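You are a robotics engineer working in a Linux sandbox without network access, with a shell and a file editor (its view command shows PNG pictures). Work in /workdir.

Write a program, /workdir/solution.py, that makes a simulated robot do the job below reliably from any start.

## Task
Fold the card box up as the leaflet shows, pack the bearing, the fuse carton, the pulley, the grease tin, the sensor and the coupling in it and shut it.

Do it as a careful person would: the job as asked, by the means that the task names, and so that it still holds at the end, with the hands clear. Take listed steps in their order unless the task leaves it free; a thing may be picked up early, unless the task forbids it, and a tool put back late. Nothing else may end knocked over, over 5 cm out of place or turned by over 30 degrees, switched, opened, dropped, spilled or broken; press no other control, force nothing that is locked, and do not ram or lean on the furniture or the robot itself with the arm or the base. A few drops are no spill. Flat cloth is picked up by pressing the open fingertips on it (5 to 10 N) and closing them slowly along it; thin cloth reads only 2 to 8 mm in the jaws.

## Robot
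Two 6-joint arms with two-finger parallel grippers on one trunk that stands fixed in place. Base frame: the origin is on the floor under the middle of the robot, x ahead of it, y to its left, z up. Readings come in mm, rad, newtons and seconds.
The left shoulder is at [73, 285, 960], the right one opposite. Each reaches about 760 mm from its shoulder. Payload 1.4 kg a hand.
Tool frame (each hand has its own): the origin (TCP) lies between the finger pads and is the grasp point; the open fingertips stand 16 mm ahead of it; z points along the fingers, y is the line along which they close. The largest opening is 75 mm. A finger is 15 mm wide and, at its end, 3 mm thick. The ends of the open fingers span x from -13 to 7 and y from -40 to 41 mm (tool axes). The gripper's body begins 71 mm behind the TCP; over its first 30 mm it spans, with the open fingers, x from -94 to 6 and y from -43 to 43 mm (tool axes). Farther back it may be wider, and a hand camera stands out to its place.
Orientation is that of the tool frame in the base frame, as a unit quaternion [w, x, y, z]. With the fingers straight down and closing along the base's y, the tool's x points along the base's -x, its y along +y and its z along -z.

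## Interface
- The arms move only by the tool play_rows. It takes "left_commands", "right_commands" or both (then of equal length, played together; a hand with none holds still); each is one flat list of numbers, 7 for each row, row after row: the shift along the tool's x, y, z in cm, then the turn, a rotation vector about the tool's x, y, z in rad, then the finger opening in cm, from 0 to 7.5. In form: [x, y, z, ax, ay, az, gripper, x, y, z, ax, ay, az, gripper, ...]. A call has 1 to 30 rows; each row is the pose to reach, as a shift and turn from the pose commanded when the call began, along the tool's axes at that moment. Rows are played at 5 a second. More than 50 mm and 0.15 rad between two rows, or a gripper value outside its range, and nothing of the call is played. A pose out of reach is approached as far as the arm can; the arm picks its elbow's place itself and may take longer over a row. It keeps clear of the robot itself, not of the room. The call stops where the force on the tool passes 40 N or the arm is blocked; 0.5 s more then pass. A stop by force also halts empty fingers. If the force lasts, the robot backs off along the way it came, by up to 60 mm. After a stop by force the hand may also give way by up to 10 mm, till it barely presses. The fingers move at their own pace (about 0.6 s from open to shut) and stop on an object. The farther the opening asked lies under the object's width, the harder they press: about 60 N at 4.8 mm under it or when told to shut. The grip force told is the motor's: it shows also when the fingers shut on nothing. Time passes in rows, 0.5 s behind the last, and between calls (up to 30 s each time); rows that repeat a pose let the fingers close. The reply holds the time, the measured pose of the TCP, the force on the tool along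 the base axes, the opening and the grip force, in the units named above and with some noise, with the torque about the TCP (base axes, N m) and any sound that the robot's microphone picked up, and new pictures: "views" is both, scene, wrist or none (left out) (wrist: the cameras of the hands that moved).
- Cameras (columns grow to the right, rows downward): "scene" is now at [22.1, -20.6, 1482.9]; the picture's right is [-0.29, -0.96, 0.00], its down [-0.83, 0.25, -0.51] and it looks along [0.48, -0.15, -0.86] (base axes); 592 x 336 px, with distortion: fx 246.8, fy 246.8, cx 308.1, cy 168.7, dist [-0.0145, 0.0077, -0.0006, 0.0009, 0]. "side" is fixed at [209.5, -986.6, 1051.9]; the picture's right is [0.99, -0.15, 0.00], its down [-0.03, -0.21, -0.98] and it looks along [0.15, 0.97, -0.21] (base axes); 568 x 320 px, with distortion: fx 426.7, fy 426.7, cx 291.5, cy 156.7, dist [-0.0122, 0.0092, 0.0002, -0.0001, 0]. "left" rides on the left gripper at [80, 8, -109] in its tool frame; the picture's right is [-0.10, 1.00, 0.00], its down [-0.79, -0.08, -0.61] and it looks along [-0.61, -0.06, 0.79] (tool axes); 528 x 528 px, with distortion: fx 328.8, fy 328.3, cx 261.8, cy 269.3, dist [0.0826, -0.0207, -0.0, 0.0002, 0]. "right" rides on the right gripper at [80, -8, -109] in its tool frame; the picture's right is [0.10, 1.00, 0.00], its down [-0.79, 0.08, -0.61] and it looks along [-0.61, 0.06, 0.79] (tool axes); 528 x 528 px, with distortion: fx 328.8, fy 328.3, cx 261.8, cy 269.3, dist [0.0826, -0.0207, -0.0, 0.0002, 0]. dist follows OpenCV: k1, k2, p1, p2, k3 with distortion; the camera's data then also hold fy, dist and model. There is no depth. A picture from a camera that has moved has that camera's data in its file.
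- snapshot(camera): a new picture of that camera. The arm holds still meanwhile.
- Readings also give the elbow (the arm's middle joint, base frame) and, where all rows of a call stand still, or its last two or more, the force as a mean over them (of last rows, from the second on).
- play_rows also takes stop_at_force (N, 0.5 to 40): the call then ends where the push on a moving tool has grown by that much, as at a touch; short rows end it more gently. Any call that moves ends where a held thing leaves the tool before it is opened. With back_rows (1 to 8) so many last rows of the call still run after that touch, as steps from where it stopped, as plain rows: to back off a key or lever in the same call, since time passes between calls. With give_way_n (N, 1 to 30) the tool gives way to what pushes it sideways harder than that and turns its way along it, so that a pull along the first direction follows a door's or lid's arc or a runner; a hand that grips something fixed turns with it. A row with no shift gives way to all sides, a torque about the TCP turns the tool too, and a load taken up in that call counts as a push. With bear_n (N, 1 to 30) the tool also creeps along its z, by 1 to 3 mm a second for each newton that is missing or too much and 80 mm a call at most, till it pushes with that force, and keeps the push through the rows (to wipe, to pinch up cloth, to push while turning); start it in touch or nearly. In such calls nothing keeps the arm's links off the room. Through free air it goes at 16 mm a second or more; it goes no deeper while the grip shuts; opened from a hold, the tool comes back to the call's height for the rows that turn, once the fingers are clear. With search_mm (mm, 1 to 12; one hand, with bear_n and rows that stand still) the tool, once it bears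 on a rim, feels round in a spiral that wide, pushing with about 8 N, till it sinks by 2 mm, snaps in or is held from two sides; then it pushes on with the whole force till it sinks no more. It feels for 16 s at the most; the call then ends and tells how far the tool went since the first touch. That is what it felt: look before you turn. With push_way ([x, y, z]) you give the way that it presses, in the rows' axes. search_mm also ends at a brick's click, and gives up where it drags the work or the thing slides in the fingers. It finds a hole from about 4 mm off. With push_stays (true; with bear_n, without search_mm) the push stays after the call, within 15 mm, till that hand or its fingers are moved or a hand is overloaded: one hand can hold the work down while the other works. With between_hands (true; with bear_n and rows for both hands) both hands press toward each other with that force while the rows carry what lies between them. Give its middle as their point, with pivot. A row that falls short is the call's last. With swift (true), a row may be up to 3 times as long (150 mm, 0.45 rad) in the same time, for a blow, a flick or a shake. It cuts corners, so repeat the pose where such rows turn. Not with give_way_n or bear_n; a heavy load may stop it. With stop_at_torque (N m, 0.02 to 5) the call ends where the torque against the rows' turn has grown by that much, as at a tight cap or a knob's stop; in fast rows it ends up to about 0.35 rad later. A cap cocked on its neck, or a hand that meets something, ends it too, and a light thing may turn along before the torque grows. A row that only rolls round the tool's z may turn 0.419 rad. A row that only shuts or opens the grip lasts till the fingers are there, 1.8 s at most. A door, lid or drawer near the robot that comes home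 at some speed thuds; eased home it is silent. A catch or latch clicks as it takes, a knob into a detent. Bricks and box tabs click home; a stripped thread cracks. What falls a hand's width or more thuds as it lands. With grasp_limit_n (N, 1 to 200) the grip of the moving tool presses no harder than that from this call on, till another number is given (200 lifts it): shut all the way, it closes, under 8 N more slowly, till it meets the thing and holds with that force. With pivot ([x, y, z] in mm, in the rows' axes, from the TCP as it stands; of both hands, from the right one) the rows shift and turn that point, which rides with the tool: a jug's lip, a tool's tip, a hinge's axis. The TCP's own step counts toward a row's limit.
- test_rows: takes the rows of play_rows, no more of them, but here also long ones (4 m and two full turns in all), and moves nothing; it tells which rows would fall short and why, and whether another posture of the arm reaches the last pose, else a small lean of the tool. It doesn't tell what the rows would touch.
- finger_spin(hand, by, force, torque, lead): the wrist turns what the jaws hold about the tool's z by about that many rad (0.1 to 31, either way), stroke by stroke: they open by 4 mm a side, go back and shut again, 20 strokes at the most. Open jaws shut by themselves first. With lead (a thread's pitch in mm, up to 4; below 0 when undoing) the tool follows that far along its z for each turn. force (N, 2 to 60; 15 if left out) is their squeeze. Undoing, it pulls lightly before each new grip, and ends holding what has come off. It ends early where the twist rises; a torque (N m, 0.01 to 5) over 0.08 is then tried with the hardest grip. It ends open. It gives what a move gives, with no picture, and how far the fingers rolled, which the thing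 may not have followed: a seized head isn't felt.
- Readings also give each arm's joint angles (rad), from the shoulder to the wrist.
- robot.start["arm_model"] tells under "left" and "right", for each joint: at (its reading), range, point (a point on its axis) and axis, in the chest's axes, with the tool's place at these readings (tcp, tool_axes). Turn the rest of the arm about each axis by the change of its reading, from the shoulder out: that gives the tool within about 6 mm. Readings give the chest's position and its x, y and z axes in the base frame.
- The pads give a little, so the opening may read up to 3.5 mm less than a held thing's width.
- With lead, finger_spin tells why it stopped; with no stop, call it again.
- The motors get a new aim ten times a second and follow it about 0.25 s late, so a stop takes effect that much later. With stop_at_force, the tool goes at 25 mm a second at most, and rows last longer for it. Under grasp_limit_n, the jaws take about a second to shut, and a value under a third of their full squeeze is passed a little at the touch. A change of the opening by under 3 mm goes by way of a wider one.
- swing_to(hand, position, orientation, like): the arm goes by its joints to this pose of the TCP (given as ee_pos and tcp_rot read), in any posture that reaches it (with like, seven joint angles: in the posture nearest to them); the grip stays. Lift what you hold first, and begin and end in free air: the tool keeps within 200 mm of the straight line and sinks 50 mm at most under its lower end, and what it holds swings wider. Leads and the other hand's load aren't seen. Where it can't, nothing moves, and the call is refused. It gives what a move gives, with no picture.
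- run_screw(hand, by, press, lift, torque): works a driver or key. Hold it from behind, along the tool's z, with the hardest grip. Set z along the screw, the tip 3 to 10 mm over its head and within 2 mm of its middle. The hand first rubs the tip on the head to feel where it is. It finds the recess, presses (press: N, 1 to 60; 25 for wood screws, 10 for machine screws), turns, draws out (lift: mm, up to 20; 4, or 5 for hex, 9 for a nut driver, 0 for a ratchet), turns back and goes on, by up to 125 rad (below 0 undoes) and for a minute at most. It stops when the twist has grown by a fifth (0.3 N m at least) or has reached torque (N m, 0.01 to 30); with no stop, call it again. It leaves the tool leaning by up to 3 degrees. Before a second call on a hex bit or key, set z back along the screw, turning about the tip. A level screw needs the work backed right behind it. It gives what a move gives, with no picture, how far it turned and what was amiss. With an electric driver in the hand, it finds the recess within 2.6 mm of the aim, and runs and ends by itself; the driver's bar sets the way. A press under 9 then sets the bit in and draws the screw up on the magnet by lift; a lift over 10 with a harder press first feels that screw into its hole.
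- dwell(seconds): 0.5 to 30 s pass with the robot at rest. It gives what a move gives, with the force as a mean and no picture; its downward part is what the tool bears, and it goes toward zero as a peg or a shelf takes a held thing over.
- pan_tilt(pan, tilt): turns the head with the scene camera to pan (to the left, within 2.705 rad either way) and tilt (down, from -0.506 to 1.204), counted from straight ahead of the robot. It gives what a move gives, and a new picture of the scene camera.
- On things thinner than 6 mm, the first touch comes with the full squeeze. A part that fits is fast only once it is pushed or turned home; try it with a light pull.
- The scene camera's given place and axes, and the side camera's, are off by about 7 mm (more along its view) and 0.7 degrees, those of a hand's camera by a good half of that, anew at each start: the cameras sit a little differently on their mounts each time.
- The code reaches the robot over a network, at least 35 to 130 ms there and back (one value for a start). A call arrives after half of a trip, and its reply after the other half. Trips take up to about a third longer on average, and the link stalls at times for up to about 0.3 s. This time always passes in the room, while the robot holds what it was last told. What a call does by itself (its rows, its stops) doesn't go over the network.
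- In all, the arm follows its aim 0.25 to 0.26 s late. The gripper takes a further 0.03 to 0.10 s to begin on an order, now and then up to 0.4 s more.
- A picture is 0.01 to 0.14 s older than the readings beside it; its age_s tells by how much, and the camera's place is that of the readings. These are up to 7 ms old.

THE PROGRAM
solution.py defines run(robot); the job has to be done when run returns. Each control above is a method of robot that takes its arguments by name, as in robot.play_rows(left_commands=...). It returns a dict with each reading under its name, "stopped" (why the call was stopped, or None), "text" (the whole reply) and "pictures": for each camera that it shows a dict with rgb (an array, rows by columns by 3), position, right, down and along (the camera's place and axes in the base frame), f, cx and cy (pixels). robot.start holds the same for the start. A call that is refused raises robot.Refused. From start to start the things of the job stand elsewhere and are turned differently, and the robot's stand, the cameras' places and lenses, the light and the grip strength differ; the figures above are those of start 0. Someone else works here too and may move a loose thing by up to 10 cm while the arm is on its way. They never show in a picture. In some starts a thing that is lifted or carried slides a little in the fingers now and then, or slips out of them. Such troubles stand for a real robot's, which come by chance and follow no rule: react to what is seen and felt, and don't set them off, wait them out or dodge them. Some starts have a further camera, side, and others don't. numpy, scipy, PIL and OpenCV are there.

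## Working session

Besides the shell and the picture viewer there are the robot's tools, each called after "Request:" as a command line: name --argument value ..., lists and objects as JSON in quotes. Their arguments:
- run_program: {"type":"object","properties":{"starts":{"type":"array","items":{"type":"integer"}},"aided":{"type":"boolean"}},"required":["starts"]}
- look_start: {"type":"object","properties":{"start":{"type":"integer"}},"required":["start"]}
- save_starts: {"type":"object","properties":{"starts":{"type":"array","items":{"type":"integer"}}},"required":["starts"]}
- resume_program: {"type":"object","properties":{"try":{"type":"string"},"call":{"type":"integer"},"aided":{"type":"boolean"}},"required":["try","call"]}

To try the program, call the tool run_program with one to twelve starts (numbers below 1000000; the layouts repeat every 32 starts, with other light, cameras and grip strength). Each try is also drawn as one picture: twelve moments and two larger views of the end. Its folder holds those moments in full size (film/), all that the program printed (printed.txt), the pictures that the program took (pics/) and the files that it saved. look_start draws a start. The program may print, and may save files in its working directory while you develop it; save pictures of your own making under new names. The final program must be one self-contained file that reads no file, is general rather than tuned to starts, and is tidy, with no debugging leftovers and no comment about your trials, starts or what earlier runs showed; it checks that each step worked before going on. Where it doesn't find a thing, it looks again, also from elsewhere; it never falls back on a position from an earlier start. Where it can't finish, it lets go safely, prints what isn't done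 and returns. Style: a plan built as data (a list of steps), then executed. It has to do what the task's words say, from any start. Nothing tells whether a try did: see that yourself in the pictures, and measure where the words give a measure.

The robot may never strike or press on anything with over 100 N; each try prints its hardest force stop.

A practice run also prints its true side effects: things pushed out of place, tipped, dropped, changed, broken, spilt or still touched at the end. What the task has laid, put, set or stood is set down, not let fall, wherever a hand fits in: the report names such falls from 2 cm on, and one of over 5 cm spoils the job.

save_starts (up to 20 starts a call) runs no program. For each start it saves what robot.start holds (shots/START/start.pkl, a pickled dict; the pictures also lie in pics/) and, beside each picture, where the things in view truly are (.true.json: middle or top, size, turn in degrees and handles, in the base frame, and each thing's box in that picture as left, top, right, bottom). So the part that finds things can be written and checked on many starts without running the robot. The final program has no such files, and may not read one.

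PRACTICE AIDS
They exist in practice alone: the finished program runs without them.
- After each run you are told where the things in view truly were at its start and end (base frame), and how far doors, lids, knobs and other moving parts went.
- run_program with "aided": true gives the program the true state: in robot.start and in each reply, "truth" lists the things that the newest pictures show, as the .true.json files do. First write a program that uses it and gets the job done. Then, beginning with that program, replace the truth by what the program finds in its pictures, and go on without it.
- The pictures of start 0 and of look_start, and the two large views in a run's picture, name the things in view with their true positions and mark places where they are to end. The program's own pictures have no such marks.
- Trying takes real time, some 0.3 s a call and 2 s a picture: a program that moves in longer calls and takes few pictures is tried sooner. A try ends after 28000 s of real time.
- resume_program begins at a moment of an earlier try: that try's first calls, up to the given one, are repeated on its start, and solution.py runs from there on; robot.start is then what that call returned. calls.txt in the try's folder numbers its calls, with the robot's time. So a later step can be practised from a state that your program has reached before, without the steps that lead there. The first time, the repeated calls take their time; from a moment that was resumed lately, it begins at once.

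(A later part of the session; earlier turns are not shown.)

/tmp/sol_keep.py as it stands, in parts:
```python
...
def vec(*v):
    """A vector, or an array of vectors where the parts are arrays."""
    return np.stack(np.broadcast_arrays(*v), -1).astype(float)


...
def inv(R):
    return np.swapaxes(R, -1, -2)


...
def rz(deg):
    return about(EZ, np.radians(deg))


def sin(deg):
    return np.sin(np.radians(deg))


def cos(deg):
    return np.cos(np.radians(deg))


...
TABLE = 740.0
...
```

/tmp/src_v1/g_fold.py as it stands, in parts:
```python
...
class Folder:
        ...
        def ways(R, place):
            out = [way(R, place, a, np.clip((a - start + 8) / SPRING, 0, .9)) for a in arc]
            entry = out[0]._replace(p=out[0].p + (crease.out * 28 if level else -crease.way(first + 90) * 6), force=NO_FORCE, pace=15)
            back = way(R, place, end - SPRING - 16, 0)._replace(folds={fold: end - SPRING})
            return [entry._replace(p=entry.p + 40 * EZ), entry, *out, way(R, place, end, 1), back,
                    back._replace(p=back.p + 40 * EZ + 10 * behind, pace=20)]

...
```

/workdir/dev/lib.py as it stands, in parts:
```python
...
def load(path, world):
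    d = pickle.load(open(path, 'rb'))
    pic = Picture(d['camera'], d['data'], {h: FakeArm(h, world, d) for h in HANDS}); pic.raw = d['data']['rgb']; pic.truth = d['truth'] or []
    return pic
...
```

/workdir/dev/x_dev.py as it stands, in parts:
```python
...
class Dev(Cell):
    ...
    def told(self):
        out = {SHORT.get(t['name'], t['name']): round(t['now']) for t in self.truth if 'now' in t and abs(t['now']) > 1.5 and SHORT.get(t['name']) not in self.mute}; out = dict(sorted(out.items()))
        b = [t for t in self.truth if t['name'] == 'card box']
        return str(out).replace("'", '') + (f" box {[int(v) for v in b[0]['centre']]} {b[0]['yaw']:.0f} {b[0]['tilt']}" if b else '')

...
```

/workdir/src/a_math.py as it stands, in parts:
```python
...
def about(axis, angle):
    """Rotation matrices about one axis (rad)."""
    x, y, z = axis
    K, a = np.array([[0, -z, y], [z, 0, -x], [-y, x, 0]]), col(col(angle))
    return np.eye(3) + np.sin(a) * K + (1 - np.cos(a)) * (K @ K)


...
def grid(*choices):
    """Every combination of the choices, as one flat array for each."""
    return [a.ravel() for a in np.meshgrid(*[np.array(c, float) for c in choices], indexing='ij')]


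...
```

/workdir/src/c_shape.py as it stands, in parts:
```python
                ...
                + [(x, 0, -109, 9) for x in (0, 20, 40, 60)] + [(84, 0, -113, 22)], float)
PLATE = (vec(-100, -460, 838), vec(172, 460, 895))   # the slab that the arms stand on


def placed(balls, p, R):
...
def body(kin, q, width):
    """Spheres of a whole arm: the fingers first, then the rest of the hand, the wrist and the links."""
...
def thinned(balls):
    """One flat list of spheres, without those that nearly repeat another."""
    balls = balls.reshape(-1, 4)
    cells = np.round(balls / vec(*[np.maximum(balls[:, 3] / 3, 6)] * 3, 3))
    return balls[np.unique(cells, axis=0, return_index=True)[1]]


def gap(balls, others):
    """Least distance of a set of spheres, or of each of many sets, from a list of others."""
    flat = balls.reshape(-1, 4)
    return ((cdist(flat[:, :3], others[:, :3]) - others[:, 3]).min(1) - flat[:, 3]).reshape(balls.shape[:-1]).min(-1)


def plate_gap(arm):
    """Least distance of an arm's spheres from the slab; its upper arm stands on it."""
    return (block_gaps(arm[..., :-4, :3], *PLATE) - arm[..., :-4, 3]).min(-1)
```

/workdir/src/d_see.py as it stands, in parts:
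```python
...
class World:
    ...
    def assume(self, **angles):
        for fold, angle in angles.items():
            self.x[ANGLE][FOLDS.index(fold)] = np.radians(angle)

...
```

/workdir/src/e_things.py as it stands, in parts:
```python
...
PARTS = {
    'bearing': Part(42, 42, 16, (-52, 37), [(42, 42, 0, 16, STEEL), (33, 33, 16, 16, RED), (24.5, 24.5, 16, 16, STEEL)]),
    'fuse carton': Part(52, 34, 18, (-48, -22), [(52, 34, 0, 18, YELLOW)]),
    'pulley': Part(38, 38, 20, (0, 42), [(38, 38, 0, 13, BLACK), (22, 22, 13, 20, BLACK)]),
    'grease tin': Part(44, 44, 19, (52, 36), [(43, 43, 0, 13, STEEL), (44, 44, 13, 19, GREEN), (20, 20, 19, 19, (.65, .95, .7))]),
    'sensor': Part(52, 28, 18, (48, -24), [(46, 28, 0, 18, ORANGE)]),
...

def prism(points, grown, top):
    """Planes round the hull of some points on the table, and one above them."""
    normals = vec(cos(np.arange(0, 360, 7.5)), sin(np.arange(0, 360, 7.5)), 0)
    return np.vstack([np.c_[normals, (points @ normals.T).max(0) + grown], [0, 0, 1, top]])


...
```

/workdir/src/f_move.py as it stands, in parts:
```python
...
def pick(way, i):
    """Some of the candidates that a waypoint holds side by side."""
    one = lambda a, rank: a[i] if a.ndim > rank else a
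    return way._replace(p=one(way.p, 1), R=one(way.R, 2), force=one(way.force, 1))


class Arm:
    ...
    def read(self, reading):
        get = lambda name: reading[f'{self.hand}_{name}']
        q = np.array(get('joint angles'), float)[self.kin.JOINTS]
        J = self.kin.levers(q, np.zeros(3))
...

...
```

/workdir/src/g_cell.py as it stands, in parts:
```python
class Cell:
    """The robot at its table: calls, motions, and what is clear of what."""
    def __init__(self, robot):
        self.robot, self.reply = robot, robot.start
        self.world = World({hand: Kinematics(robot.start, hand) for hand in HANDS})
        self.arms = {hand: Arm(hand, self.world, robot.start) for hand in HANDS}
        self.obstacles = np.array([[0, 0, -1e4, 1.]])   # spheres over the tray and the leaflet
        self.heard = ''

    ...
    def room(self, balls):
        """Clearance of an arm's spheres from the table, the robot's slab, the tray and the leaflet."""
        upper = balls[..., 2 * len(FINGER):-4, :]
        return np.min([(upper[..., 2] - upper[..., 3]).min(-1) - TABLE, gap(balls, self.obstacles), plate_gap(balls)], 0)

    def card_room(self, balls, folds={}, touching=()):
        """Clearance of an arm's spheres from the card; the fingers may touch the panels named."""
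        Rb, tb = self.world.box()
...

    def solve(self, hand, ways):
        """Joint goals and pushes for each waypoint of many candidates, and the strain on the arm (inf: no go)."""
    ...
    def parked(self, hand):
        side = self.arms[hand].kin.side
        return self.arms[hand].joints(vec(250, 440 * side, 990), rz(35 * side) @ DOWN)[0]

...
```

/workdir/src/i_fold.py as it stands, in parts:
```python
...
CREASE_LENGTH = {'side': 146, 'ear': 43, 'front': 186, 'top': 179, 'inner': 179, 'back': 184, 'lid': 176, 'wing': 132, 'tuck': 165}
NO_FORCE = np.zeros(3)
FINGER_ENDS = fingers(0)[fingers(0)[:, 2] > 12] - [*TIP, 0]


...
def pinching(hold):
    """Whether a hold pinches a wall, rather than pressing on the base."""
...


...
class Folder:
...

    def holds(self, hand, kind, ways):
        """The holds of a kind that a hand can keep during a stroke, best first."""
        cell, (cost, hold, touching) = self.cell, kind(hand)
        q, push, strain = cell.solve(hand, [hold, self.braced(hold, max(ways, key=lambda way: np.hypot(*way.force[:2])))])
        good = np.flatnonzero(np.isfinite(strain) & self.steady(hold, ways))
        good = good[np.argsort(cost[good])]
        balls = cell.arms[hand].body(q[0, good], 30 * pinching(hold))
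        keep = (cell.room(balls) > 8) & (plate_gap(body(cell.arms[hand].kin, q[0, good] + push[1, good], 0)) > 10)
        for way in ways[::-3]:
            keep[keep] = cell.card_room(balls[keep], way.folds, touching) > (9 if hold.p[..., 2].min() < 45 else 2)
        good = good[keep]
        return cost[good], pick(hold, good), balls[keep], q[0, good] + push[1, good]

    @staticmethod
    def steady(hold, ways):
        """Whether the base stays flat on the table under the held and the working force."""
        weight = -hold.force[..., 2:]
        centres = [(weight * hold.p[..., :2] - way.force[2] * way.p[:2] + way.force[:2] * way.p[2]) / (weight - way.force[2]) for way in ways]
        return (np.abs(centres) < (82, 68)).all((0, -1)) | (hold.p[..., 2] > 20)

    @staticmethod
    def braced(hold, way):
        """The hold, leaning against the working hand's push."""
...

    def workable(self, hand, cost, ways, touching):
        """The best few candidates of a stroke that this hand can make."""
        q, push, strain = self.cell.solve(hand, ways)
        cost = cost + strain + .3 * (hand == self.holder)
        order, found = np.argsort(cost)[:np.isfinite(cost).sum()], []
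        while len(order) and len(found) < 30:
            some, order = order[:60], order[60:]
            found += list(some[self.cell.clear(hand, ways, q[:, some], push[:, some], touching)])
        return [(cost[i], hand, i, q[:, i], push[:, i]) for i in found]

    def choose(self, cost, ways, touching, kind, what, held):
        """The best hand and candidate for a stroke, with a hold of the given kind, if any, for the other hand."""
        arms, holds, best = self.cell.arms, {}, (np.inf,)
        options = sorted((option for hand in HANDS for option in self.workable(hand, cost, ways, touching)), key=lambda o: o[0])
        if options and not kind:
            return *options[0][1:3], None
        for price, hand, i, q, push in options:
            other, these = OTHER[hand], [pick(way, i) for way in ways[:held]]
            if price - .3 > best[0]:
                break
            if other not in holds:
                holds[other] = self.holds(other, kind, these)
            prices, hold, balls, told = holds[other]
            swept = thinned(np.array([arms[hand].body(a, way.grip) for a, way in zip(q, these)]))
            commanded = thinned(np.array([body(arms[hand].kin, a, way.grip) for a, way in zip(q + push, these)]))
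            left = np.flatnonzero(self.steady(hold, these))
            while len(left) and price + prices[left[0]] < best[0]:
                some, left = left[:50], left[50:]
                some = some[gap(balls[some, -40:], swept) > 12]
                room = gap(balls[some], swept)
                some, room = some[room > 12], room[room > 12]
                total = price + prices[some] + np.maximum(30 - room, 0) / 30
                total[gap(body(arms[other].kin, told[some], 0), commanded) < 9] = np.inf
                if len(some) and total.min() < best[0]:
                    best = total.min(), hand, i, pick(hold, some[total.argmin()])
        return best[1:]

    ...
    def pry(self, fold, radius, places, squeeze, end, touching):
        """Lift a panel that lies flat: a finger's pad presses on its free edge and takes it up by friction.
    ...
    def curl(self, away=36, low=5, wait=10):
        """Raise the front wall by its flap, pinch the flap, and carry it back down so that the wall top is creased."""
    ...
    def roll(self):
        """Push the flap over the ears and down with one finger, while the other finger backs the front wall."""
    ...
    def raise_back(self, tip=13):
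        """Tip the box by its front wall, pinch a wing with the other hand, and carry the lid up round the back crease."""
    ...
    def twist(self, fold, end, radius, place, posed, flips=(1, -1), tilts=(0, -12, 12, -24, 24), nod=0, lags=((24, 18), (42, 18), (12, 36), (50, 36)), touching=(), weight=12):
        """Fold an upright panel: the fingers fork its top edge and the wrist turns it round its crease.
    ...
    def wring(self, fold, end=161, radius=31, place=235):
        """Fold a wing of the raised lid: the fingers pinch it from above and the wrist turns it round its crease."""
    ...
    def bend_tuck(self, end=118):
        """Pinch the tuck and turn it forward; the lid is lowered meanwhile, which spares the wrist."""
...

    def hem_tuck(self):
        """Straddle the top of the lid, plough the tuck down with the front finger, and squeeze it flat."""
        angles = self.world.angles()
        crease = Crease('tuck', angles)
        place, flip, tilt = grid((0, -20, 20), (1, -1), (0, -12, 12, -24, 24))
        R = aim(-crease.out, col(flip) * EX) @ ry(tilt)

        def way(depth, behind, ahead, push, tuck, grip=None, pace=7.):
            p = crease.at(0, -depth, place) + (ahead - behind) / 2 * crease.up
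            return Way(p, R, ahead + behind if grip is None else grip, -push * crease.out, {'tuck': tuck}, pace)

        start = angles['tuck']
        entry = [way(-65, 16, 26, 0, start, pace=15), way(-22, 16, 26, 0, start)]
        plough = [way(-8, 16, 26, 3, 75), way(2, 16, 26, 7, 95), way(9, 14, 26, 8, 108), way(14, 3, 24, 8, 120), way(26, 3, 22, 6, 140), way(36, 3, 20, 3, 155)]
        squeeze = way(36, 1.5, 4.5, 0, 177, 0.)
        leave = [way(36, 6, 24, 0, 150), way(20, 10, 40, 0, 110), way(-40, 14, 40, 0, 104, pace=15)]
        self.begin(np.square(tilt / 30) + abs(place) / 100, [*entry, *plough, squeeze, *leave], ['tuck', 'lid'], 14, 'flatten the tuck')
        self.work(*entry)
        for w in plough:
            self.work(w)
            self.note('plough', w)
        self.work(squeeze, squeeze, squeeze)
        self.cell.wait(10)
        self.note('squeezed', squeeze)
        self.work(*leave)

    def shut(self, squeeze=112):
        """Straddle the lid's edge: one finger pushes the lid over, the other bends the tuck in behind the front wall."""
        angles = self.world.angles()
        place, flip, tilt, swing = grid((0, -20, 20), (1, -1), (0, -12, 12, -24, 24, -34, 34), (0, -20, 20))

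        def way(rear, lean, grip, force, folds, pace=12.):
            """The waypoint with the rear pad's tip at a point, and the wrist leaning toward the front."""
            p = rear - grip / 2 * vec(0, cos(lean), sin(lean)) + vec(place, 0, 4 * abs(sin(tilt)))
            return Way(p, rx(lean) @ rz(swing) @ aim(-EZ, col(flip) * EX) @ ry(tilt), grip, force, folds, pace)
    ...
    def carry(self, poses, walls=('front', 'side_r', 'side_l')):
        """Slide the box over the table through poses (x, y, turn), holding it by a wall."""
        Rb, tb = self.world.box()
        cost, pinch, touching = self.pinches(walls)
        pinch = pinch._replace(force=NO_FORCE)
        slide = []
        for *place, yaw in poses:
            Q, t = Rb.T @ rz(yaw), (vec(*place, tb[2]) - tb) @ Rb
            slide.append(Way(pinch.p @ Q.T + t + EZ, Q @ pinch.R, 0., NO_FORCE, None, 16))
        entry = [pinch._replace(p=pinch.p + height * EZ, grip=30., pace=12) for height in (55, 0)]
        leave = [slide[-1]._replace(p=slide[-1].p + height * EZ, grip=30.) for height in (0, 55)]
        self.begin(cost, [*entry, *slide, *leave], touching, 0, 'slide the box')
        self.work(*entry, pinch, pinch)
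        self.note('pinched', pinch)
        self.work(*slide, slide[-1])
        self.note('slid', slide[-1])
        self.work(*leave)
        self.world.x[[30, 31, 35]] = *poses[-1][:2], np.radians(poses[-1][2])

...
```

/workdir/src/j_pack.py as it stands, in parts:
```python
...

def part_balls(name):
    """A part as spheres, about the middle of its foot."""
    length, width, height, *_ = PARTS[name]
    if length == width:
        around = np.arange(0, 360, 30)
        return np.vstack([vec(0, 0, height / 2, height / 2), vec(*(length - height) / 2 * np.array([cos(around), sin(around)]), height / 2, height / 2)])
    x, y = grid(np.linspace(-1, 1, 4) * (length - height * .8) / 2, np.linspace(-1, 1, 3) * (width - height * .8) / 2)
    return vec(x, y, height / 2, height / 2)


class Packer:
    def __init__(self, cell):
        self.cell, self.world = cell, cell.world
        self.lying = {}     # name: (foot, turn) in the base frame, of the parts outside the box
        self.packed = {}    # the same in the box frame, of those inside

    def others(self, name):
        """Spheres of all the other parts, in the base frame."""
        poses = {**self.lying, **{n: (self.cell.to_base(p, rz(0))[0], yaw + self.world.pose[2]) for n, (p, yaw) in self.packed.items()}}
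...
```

```bash
cd /workdir; python3 - <<'EOF'
p='/workdir/src/e_things.py'; s=open(p).read()
s=s[:s.index("def prism(")]+'''def prism(points, grown, top, yaw=0.):
    """Planes round the hull of some points on the table, and one above them."""
    around = yaw + np.arange(0, 360, 15)
    normals = vec(cos(around), sin(around), 0)
    return np.vstack([np.c_[normals, (points @ normals.T).max(0) + grown], [0, 0, 1, top]])


def prism_gap(balls, planes):
    return ((planes[:, :3] @ inv(balls[..., :3]) - planes[:, 3:]).max(-2) - balls[..., 3]).min(-1)


def part_balls(name):
    """A part as spheres, about the middle of its foot."""
    length, width, height, *_ = PARTS[name]
    if length == width:
        around = np.arange(0, 360, 45)
        return vec(*(length - height) / 2 * np.array([cos(around), sin(around)]), height / 2, height / 2)
    x, y = grid(np.linspace(-1, 1, 4) * (length - height * .8) / 2, np.linspace(-1, 1, 3) * (width - height * .8) / 2)
    return vec(x, y, height / 2, height / 2)
'''
open(p,'w').write(s)
p='/workdir/src/j_pack.py'; s=open(p).read()
s=s[:s.index("def part_balls")]+s[s.index("class Packer"):]
open(p,'w').write(s)

p='/workdir/src/g_cell.py'; s=open(p).read()
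s=s.replace("""        self.obstacles = np.array([[0, 0, -1e4, 1.]])   # spheres over the tray and the leaflet
""","""        self.blocks = {}    # the tray and the leaflet, as prisms
        self.lying = {}     # sightings of the parts outside the box
        self.packed = {}    # sightings of the parts inside it, in the box frame
""")
s=s.replace("""        return np.min([(upper[..., 2] - upper[..., 3]).min(-1) - TABLE, gap(balls, self.obstacles), plate_gap(balls)], 0)
""","""        return np.min([(upper[..., 2] - upper[..., 3]).min(-1) - TABLE, self.things_room(balls), plate_gap(balls)], 0)

    def things_room(self, balls):
        \"\"\"Clearance of spheres from the tray, the leaflet and the parts that lie about.\"\"\"
        parts = [[*seen.foot, PARTS[name].length / 2 + 8] for name, seen in self.lying.items()]
        return np.min([gap(balls, np.array([NOTHING, *parts])), *(prism_gap(balls, planes) for planes in self.blocks.values())], 0)
""")
s=s.replace("vec(250, 440 * side, 990), rz(35 * side)","vec(200, 510 * side, 1000), rz(55 * side)")
open(p,'w').write(s)
p='/workdir/src/c_shape.py'; s=open(p).read()
s=s.replace("# the slab that the arms stand on\n","# the slab that the arms stand on\nNOTHING = vec(0, 0, -1e4, 1)\n")
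open(p,'w').write(s)

p='/workdir/src/i_fold.py'; s=open(p).read()
a=s.index("    def holds(self"); b=s.index("    @staticmethod\n    def steady")
s=s[:a]+'''    def holds(self, hand, kind, ways):
        """The holds of a kind that a hand can reach and keep during a stroke, best first."""
        cell, (cost, hold, touching) = self.cell, kind(hand)
        q, push, strain = cell.solve(hand, [hold, self.braced(hold, max(ways, key=lambda way: np.hypot(*way.force[:2])))])
        good = np.flatnonzero(np.isfinite(strain))
        good = good[np.argsort(cost[good])]
        balls = cell.arms[hand].body(q[0, good], 30 * pinching(hold))
        return Holds(cost[good], pick(hold, good), balls, q[0, good] + push[1, good], touching, np.ones(len(good), bool))

    def fitting(self, hand, holds, some, ways):
        """Those of some holds that keep clear of the room, and of the card as a stroke folds it."""
        keep = (self.cell.room(holds.balls[some]) > 8) & (plate_gap(body(self.world.kin[hand], holds.told[some], 0)) > 10)
        for way in ways[::-3]:
            if keep.any():
                keep[keep] = self.cell.card_room(holds.balls[some[keep]], way.folds, holds.touching) > (9 if holds.way.p[0, 2] < 45 else 2)
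        holds.free[some[~keep]] = False
        return some[keep]

'''+s[b:]
s=s.replace("NO_FORCE = np.zeros(3)\n","NO_FORCE = np.zeros(3)\nHolds = namedtuple('Holds', 'cost way balls told touching free')\n")
s=s.replace("while len(order) and len(found) < 30:\n            some, order = order[:60], order[60:]","while len(order) and len(found) < 14:\n            some, order = order[:30], order[30:]")
a=s.index("            prices, hold, balls, told = holds[other]"); b=s.index("        return best[1:]")
s=s[:a]+'''            choices = holds[other]
            swept = thinned(np.array([arms[hand].body(a, way.grip) for a, way in zip(q, these)]))
            commanded = thinned(np.array([body(arms[hand].kin, a, way.grip) for a, way in zip(q + push, these)]))
            left = np.flatnonzero(choices.free & self.steady(choices.way, these))
            left = left[gap(choices.balls[left][:, [-20, -17, -14, -13, -11, -10]], swept[swept[:, 3] > 14]) > 12]
            while len(left) and price + choices.cost[left[0]] < best[0]:
                some, left = left[:50], left[50:]
                some = some[gap(choices.balls[some, -40:], swept) > 12]
                some = self.fitting(other, choices, some, these)
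                room = gap(choices.balls[some], swept)
                total = np.where(room > 12, price + choices.cost[some] + np.maximum(30 - room, 0) / 30, np.inf)
                total[gap(body(arms[other].kin, choices.told[some], 0), commanded) < 9] = np.inf
                if len(some) and total.min() < best[0]:
                    best = total.min(), hand, i, pick(choices.way, some[total.argmin()])
'''+s[b:]
s=s.replace("if price - .3 > best[0]:","if price + .25 > best[0]:")
a=s.index("    def hem_tuck"); b=s.index("    def shut(")
s=s[:a]+s[b:]
s=s.replace("self.world.x[[30, 31, 35]] = *poses[-1][:2], np.radians(poses[-1][2])","self.world.pose = poses[-1]")
open(p,'w').write(s)
EOF
cat > dev/maps.py <<'EOF'
exec(open('/workdir/dev/lib.py').read())
st = pickle.load(open('/workdir/shots/30/start.pkl', 'rb'))
class R: start = st
class Found(Exception): pass
class Probe(Folder):
    def begin(self, cost, ways, touching, weight, what=None, held=None):
        if weight and not callable(weight): weight = partial(self.presses, weight)
        ch = self.choose(cost, ways, touching, weight, what, held)
        if ch: raise Found(f'{ch[0][0].upper()}{min(9, int(cost[ch[1]] * 3))}')
        if what: raise Trouble
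def probe(pose, angles, op):
    c = Cell(R); c.world.pose = pose; c.world.assume(**angles)
    try: op(Probe(c))
    except Found as e: return str(e)
    except Trouble: return ' .'
def table(name, angles, op, xs, ys, yaws):
    t = time.time(); print(name, 'yaw', list(yaws), 'blocks: y', ys)
    for x in xs: print(f'  {x}:', ' | '.join(' '.join(probe((x, y, a), angles, op) for a in yaws) for y in ys), flush=True)
    print(f'  {time.time() - t:.0f}s')
SIDES = dict(side_r=83, side_l=83); EARS = dict(SIDES, ear_fr=85, ear_fl=85, ear_br=83, ear_bl=83)
BODY = dict(side_r=90, side_l=90, ear_fr=90, ear_fl=90, ear_br=85, ear_bl=85, front=90, top=83, inner=96); UP = dict(BODY, back=37)
Y = (60, 140, 220); A = (-120, -105, -90, -75, -60)
if __name__ == '__main__' and sys.argv[1] == 'a':
    for s in 'rl':
        table('pry ' + s, {}, lambda f: f.pry('side_' + s, 49.2, (0, -30, 30), 11, 44, ['side_' + s, 'base']), (340, 380, 420, 460), (60, 200), (-120, -90, -60, -23, 25, 41))
        table('push ' + s, {'side_' + s: 22}, lambda f: f.push('side_' + s, 140, 38, (0, -30, 30), ['side_' + s]), (340, 380, 420, 460), (60, 200), (-120, -90, -60, -23, 25, 41))
    for n, side, pl in (('ear_fr', 'side_r', 121), ('ear_br', 'side_r', 121), ('ear_fl', 'side_l', -121), ('ear_bl', 'side_l', -121)):
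        table(n, SIDES, lambda f: f.twist(n, 148, 36, pl, {side: 88}), (360, 390, 420, 450), Y, (-110, -90, -70))
    table('pry front', EARS, lambda f: f.pry('front', 101.2, (0, -15, 15), 9, 40, ['front', 'top', 'inner']), (400, 430, 460), Y, (-110, -90, -70))
    table('curl', dict(EARS, front=12, top=6), lambda f: f.curl(), (400, 430, 460), Y, (-110, -90, -70))
    table('roll', dict(EARS, front=44, top=52), lambda f: f.roll(), (400, 430, 460), Y, (-110, -90, -70))
elif __name__ == '__main__' and sys.argv[1] == 'b':
    table('back', BODY, lambda f: f.raise_back(), (370, 400, 430, 460, 490), Y, range(-135, 46, 15))
    table('wing_r', UP, lambda f: f.wring('wing_r'), (400, 430, 460, 490, 520), Y, range(0, 181, 15))
    table('wing_l', dict(UP, wing_r=93), lambda f: f.wring('wing_l'), (400, 430, 460, 490, 520), Y, range(0, 181, 15))
    table('tuck', dict(UP, wing_r=93, wing_l=93), lambda f: f.bend_tuck(), (400, 430, 460, 490, 520), Y, range(0, 181, 15))
    table('shut', dict(UP, wing_r=93, wing_l=93, tuck=67), lambda f: f.shut(), (370, 400, 430, 460), Y, range(-60, 46, 15))
EOF
export OMP_NUM_THREADS=1 OPENBLAS_NUM_THREADS=1; (python3 dev/maps.py a > /tmp/map_a.txt 2>&1 &) ; (python3 dev/maps.py b > /tmp/map_b.txt 2>&1 &) ; sleep 240; cat /tmp/map_a.txt /tmp/map_b.txt
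```

```text
pry r yaw [-120, -90, -60, -23, 25, 41] blocks: y (60, 200)
  340: R0 R0 R0 L0 L0 L0 | R0 R0 R0 L0 L0 L0
  380: R0 R0 R0 R2 L0 L0 | R0 R0 R2 L0 L0 L0
  420: R0 R0 R0 R5 L2 L0 | R0 R0 R4 L2 L0 L0
  460: R0 R0 R1 R9 L5 L2 | R0 R2 R5  . L0 L0
  34s
push r yaw [-120, -90, -60, -23, 25, 41] blocks: y (60, 200)
  340: R2 R0 R0 R2 L2 L1 | R2 R0 R1 R4 L1 L1
  380: R1 R0 R0 R3 L2 L1 | R1 R0 R1 R5 L2 L2
  420: R0 R0 R1 R5 L3 L2 | R0 R0 R1  . L3 L2
  460: R0 R0 R1  .  . L3 | R0 R0 R2  .  . L3
  29s
pry l yaw [-120, -90, -60, -23, 25, 41] blocks: y (60, 200)
  340: L0 L0 L0 L9 R9 R5 | L0 L0 L0 L9  . R5
  380: L0 L0 L0 L0 R0 R0 | L0 L0 L0 L0 R2 R0
  420: L0 L0 L0 L0 R0 R0 | L0 L0 L0 L0 R0 R0
  460: L0 L0 L0 L0 R0 R0 | L0 L0 L0 L0 R0 R0
  47s
push l yaw [-120, -90, -60, -23, 25, 41] blocks: y (60, 200)
  340: L0 L0 L2  .  . R3 | L0 L0 L2  .  . R4
  380: L0 L0 L1 L5 R4 R2 | L1 L0 L1 L5 R4 R2
  420: L1 L0 L0 L2 R2 R1 | L1 L0 L0 L2 R2 R1
  460: L1 L0 L0 L0 R0 R0 | L2 L0 L0 L0 R1 R0
  31s
ear_fr yaw [-110, -90, -70] blocks: y (60, 140, 220)
  360:  .  . R1 |  .  . R0 |  .  . R0
  390: R0 R0 R0 | R0 R0 R0 |  . R0 R0
  420: R0 R0 R0 | R0 R0 R0 |  . R1 R1
  450: R0 R0 R0 | R0 R0 R0 |  .  .  .
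  15s
ear_br yaw [-110, -90, -70] blocks: y (60, 140, 220)
  360: R0 R0 R0 | R0 R0  . | L1  .  .
  390: R0 R0  . | R0  .  . | L0  .  .
  420: R0 R0  . |  .  .  . | L0  .  .
  450: R0  .  . |  .  .  . | L1  .  .
  6s
ear_fl yaw [-110, -90, -70] blocks: y (60, 140, 220)
  360:  .  .  . |  .  .  . |  .  .  .
  390:  . L0 L0 |  . L0 L0 |  .  . L0
  420:  . L0 L0 |  . L0 L0 |  .  . L0
  450:  . L0 L0 |  . L0 L0 |  .  . L0
  11s
ear_bl yaw [-110, -90, -70] blocks: y (60, 140, 220)
  360: L0 L0 L0 | L0 L0 L0 |  . L0 L0
  390: L0 L0 L0 | L1 L0 L0 |  . L0 L0
  420: L0 L0 L0 | L1 L0 L0 |  . L0 L0
  450:  . L0 L0 |  . L1 L0 |  . L0 L0
  10s
pry front yaw [-110, -90, -70] blocks: y (60, 140, 220)
  400: L4  . R5 | L1  .  . | L1  .  .
  430: L0 L1 R1 | L0 L1 R1 | L0 R9 R4
  460: L0 L1 R1 | L0 L1 R1 | R9 R9 R4
  36s
curl yaw [-110, -90, -70] blocks: y (60, 140, 220)
  400: L2  . R2 | L2  . R2 |  .  .  .
back yaw [-135, -120, -105, -90, -75, -60, -45, -30, -15, 0, 15, 30, 45] blocks: y (60, 140, 220)
  370:  . R0 R0  . L0 L0  .  .  .  .  .  .  . |  . R0 R0  .  . L0  .  .  .  .  .  .  . |  . R0 R0 R0  . L0  .  .  .  .  .  .  .
  400: R0 R0 R0  . L0 L0 L0  .  .  .  .  .  . | R0 R0 R0 R1  . L0 L0  .  .  .  .  .  . | R0 R0 R0  .  . L0 L0  .  .  .  .  .  .
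  430: R0 R0  .  .  . L0 L0 L0 L1  .  .  .  . | R0 R0 R0  .  . L0 L0 L0 L1  .  .  .  . | R0 R0 R0  .  .  .  .  . L1  .  .  .  .
  460: R0 R0  .  .  . L0 L0 L0 L0  .  .  .  . | R0 R0  .  .  . L0 L0 L0 L0  .  .  .  . | R0 R0 R0  .  .  .  .  . L1  .  .  .  .
  490: R0 R0  .  .  . L0 L0 L0 L0  .  .  .  . | R0 R0 R0  .  .  .  . L0 L0 L0  .  .  . | R0 R0  .  .  .  .  .  .  . L0  .  .  .
  10s
wing_r yaw [0, 15, 30, 45, 60, 75, 90, 105, 120, 135, 150, 165, 180] blocks: y (60, 140, 220)
  400:  .  .  .  .  .  .  .  .  .  .  .  .  . |  .  .  .  .  .  .  .  .  .  .  .  . R2 |  .  .  .  .  .  .  .  .  .  .  .  . R2
  430:  .  . L0  . L1  .  .  .  .  .  .  . R1 |  .  .  .  .  .  .  .  .  .  .  .  . R0 |  .  .  .  .  .  .  .  .  .  .  .  . R0
  460:  .  . L0 L0 L0 L1  .  .  .  .  . R1 R1 |  .  .  . L0  . L1  .  .  .  .  . R1 R0 |  .  .  .  .  .  .  .  .  .  .  . R1 R0
  490:  .  . L0 L0 L0 L0  .  .  .  . R1 R0 R1 |  .  .  . L0 L1 L0  .  .  .  . R1 R0 R0 |  .  .  .  . L1 L1  .  .  .  . R1 R0 R0
  520:  .  . L1 L0 L0 L0 L2  .  . R1 R0 R0  . |  .  .  . L0 L0 L0 L1  .  . R1 R0 R0 R2 |  .  .  .  .  . L1 L1  .  . R2 R0 R0 R1
  19s
wing_l yaw [0, 15, 30, 45, 60, 75, 90, 105, 120, 135, 150, 165, 180] blocks: y (60, 140, 220)
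  400:  .  .  .  .  .  .  .  .  .  . R0 R0  . |  .  .  .  .  .  .  .  .  .  . R0 R0  . |  .  .  .  .  .  .  .  .  .  . R0 R0  .
  430:  .  .  .  .  .  .  .  . R1 R0 R0 R0  . |  .  .  .  .  .  .  .  . R1 R0 R0 R0  . |  .  .  .  .  .  .  .  . R1 R0 R0 R0  .
  460:  . L2  .  .  .  .  . R1 R0 R0 R0 R1  . |  .  .  .  .  .  .  . R1 R0 R0 R0 R1  . |  .  .  .  .  .  .  .  . R0 R0 R0 R1  .
  490:  . L2 L1  .  .  .  . R0 R0 R0 R0  .  . |  .  . L1  .  .  .  . R0 R0 R0 R0 R2  . |  .  .  .  .  .  .  . R0 R0 R0 R0 R2  .
  520:  . L2 L1 L1  .  . R1 R0 R0 R0 R0  .  . |  .  . L1 L1  .  .  . R0 R0 R0 R0 R2  . |  .  .  .  .  .  .  . R1 R0 R0 R0 R2  .
  22s
tuck yaw [0, 15, 30, 45, 60, 75, 90, 105, 120, 135, 150, 165, 180] blocks: y (60, 140, 220)
  400: L0 L0 L1  .  .  .  .  .  .  .  . R3 R0 | L0 L0 L0  .  .  .  .  .  .  .  .  . R3 | L0 L0 L0  .  .  .  .  .  .  .  .  .  .
  430: L0 L0 L3  .  .  .  .  .  .  .  . R3 R3 | L0 L0 L0 L1  .  .  .  .  .  .  .  . R3 | L0 L0 L0 L0  .  .  .  .  .  .  .  .  .
  460: L0 L0 L3  .  .  .  .  .  .  .  .  . R3 | L0 L0 L0 L3  .  .  .  .  .  .  .  . R3 | L1 L0 L0 L1 L1  .  .  .  .  .  .  .  .
  490: L0 L0 L3  .  .  .  .  .  .  .  .  . R3 | L0 L0 L0 L3  .  .  .  . L3  .  .  .  . | L3 L0 L0 L1  .  .  .  .  .  .  .  .  .
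  520: L0 L0 L3  .  . R3  . L3  .  .  .  . R3 | L1 L0 L0  .  .  .  . L3 L3  .  .  .  . | L3 L0  .  .  .  .  .  .  .  .  .  .  .
  36s
shut yaw [-60, -45, -30, -15, 0, 15, 30, 45] blocks: y (60, 140, 220)
  370: L1 L1 L1 L1  .  . L2 L3 | L1 L1 L1 L4  .  . L0 L0 | L2 L1 L1  .  .  . L0 L0
  400: L2 L1 L1 L2  . L2 L2  . | L2 L1 L1  .  . L0 L0 L0 | L3 L1 L1  .  . L0 L0 L0
  430:  . L1 L1  . L2 L4 L4  . |  . L1 L1  . L3 L0 L2 L2 |  . L2 L2 L3 L0 L0 L0 L0
  460:  . L4 L1 L2 L3 L4 L4  . |  . L4 L2 L3 L3 L2 L2 L4 |  . L4 L3 L2 L0 L0 L0 L2
  37s
```

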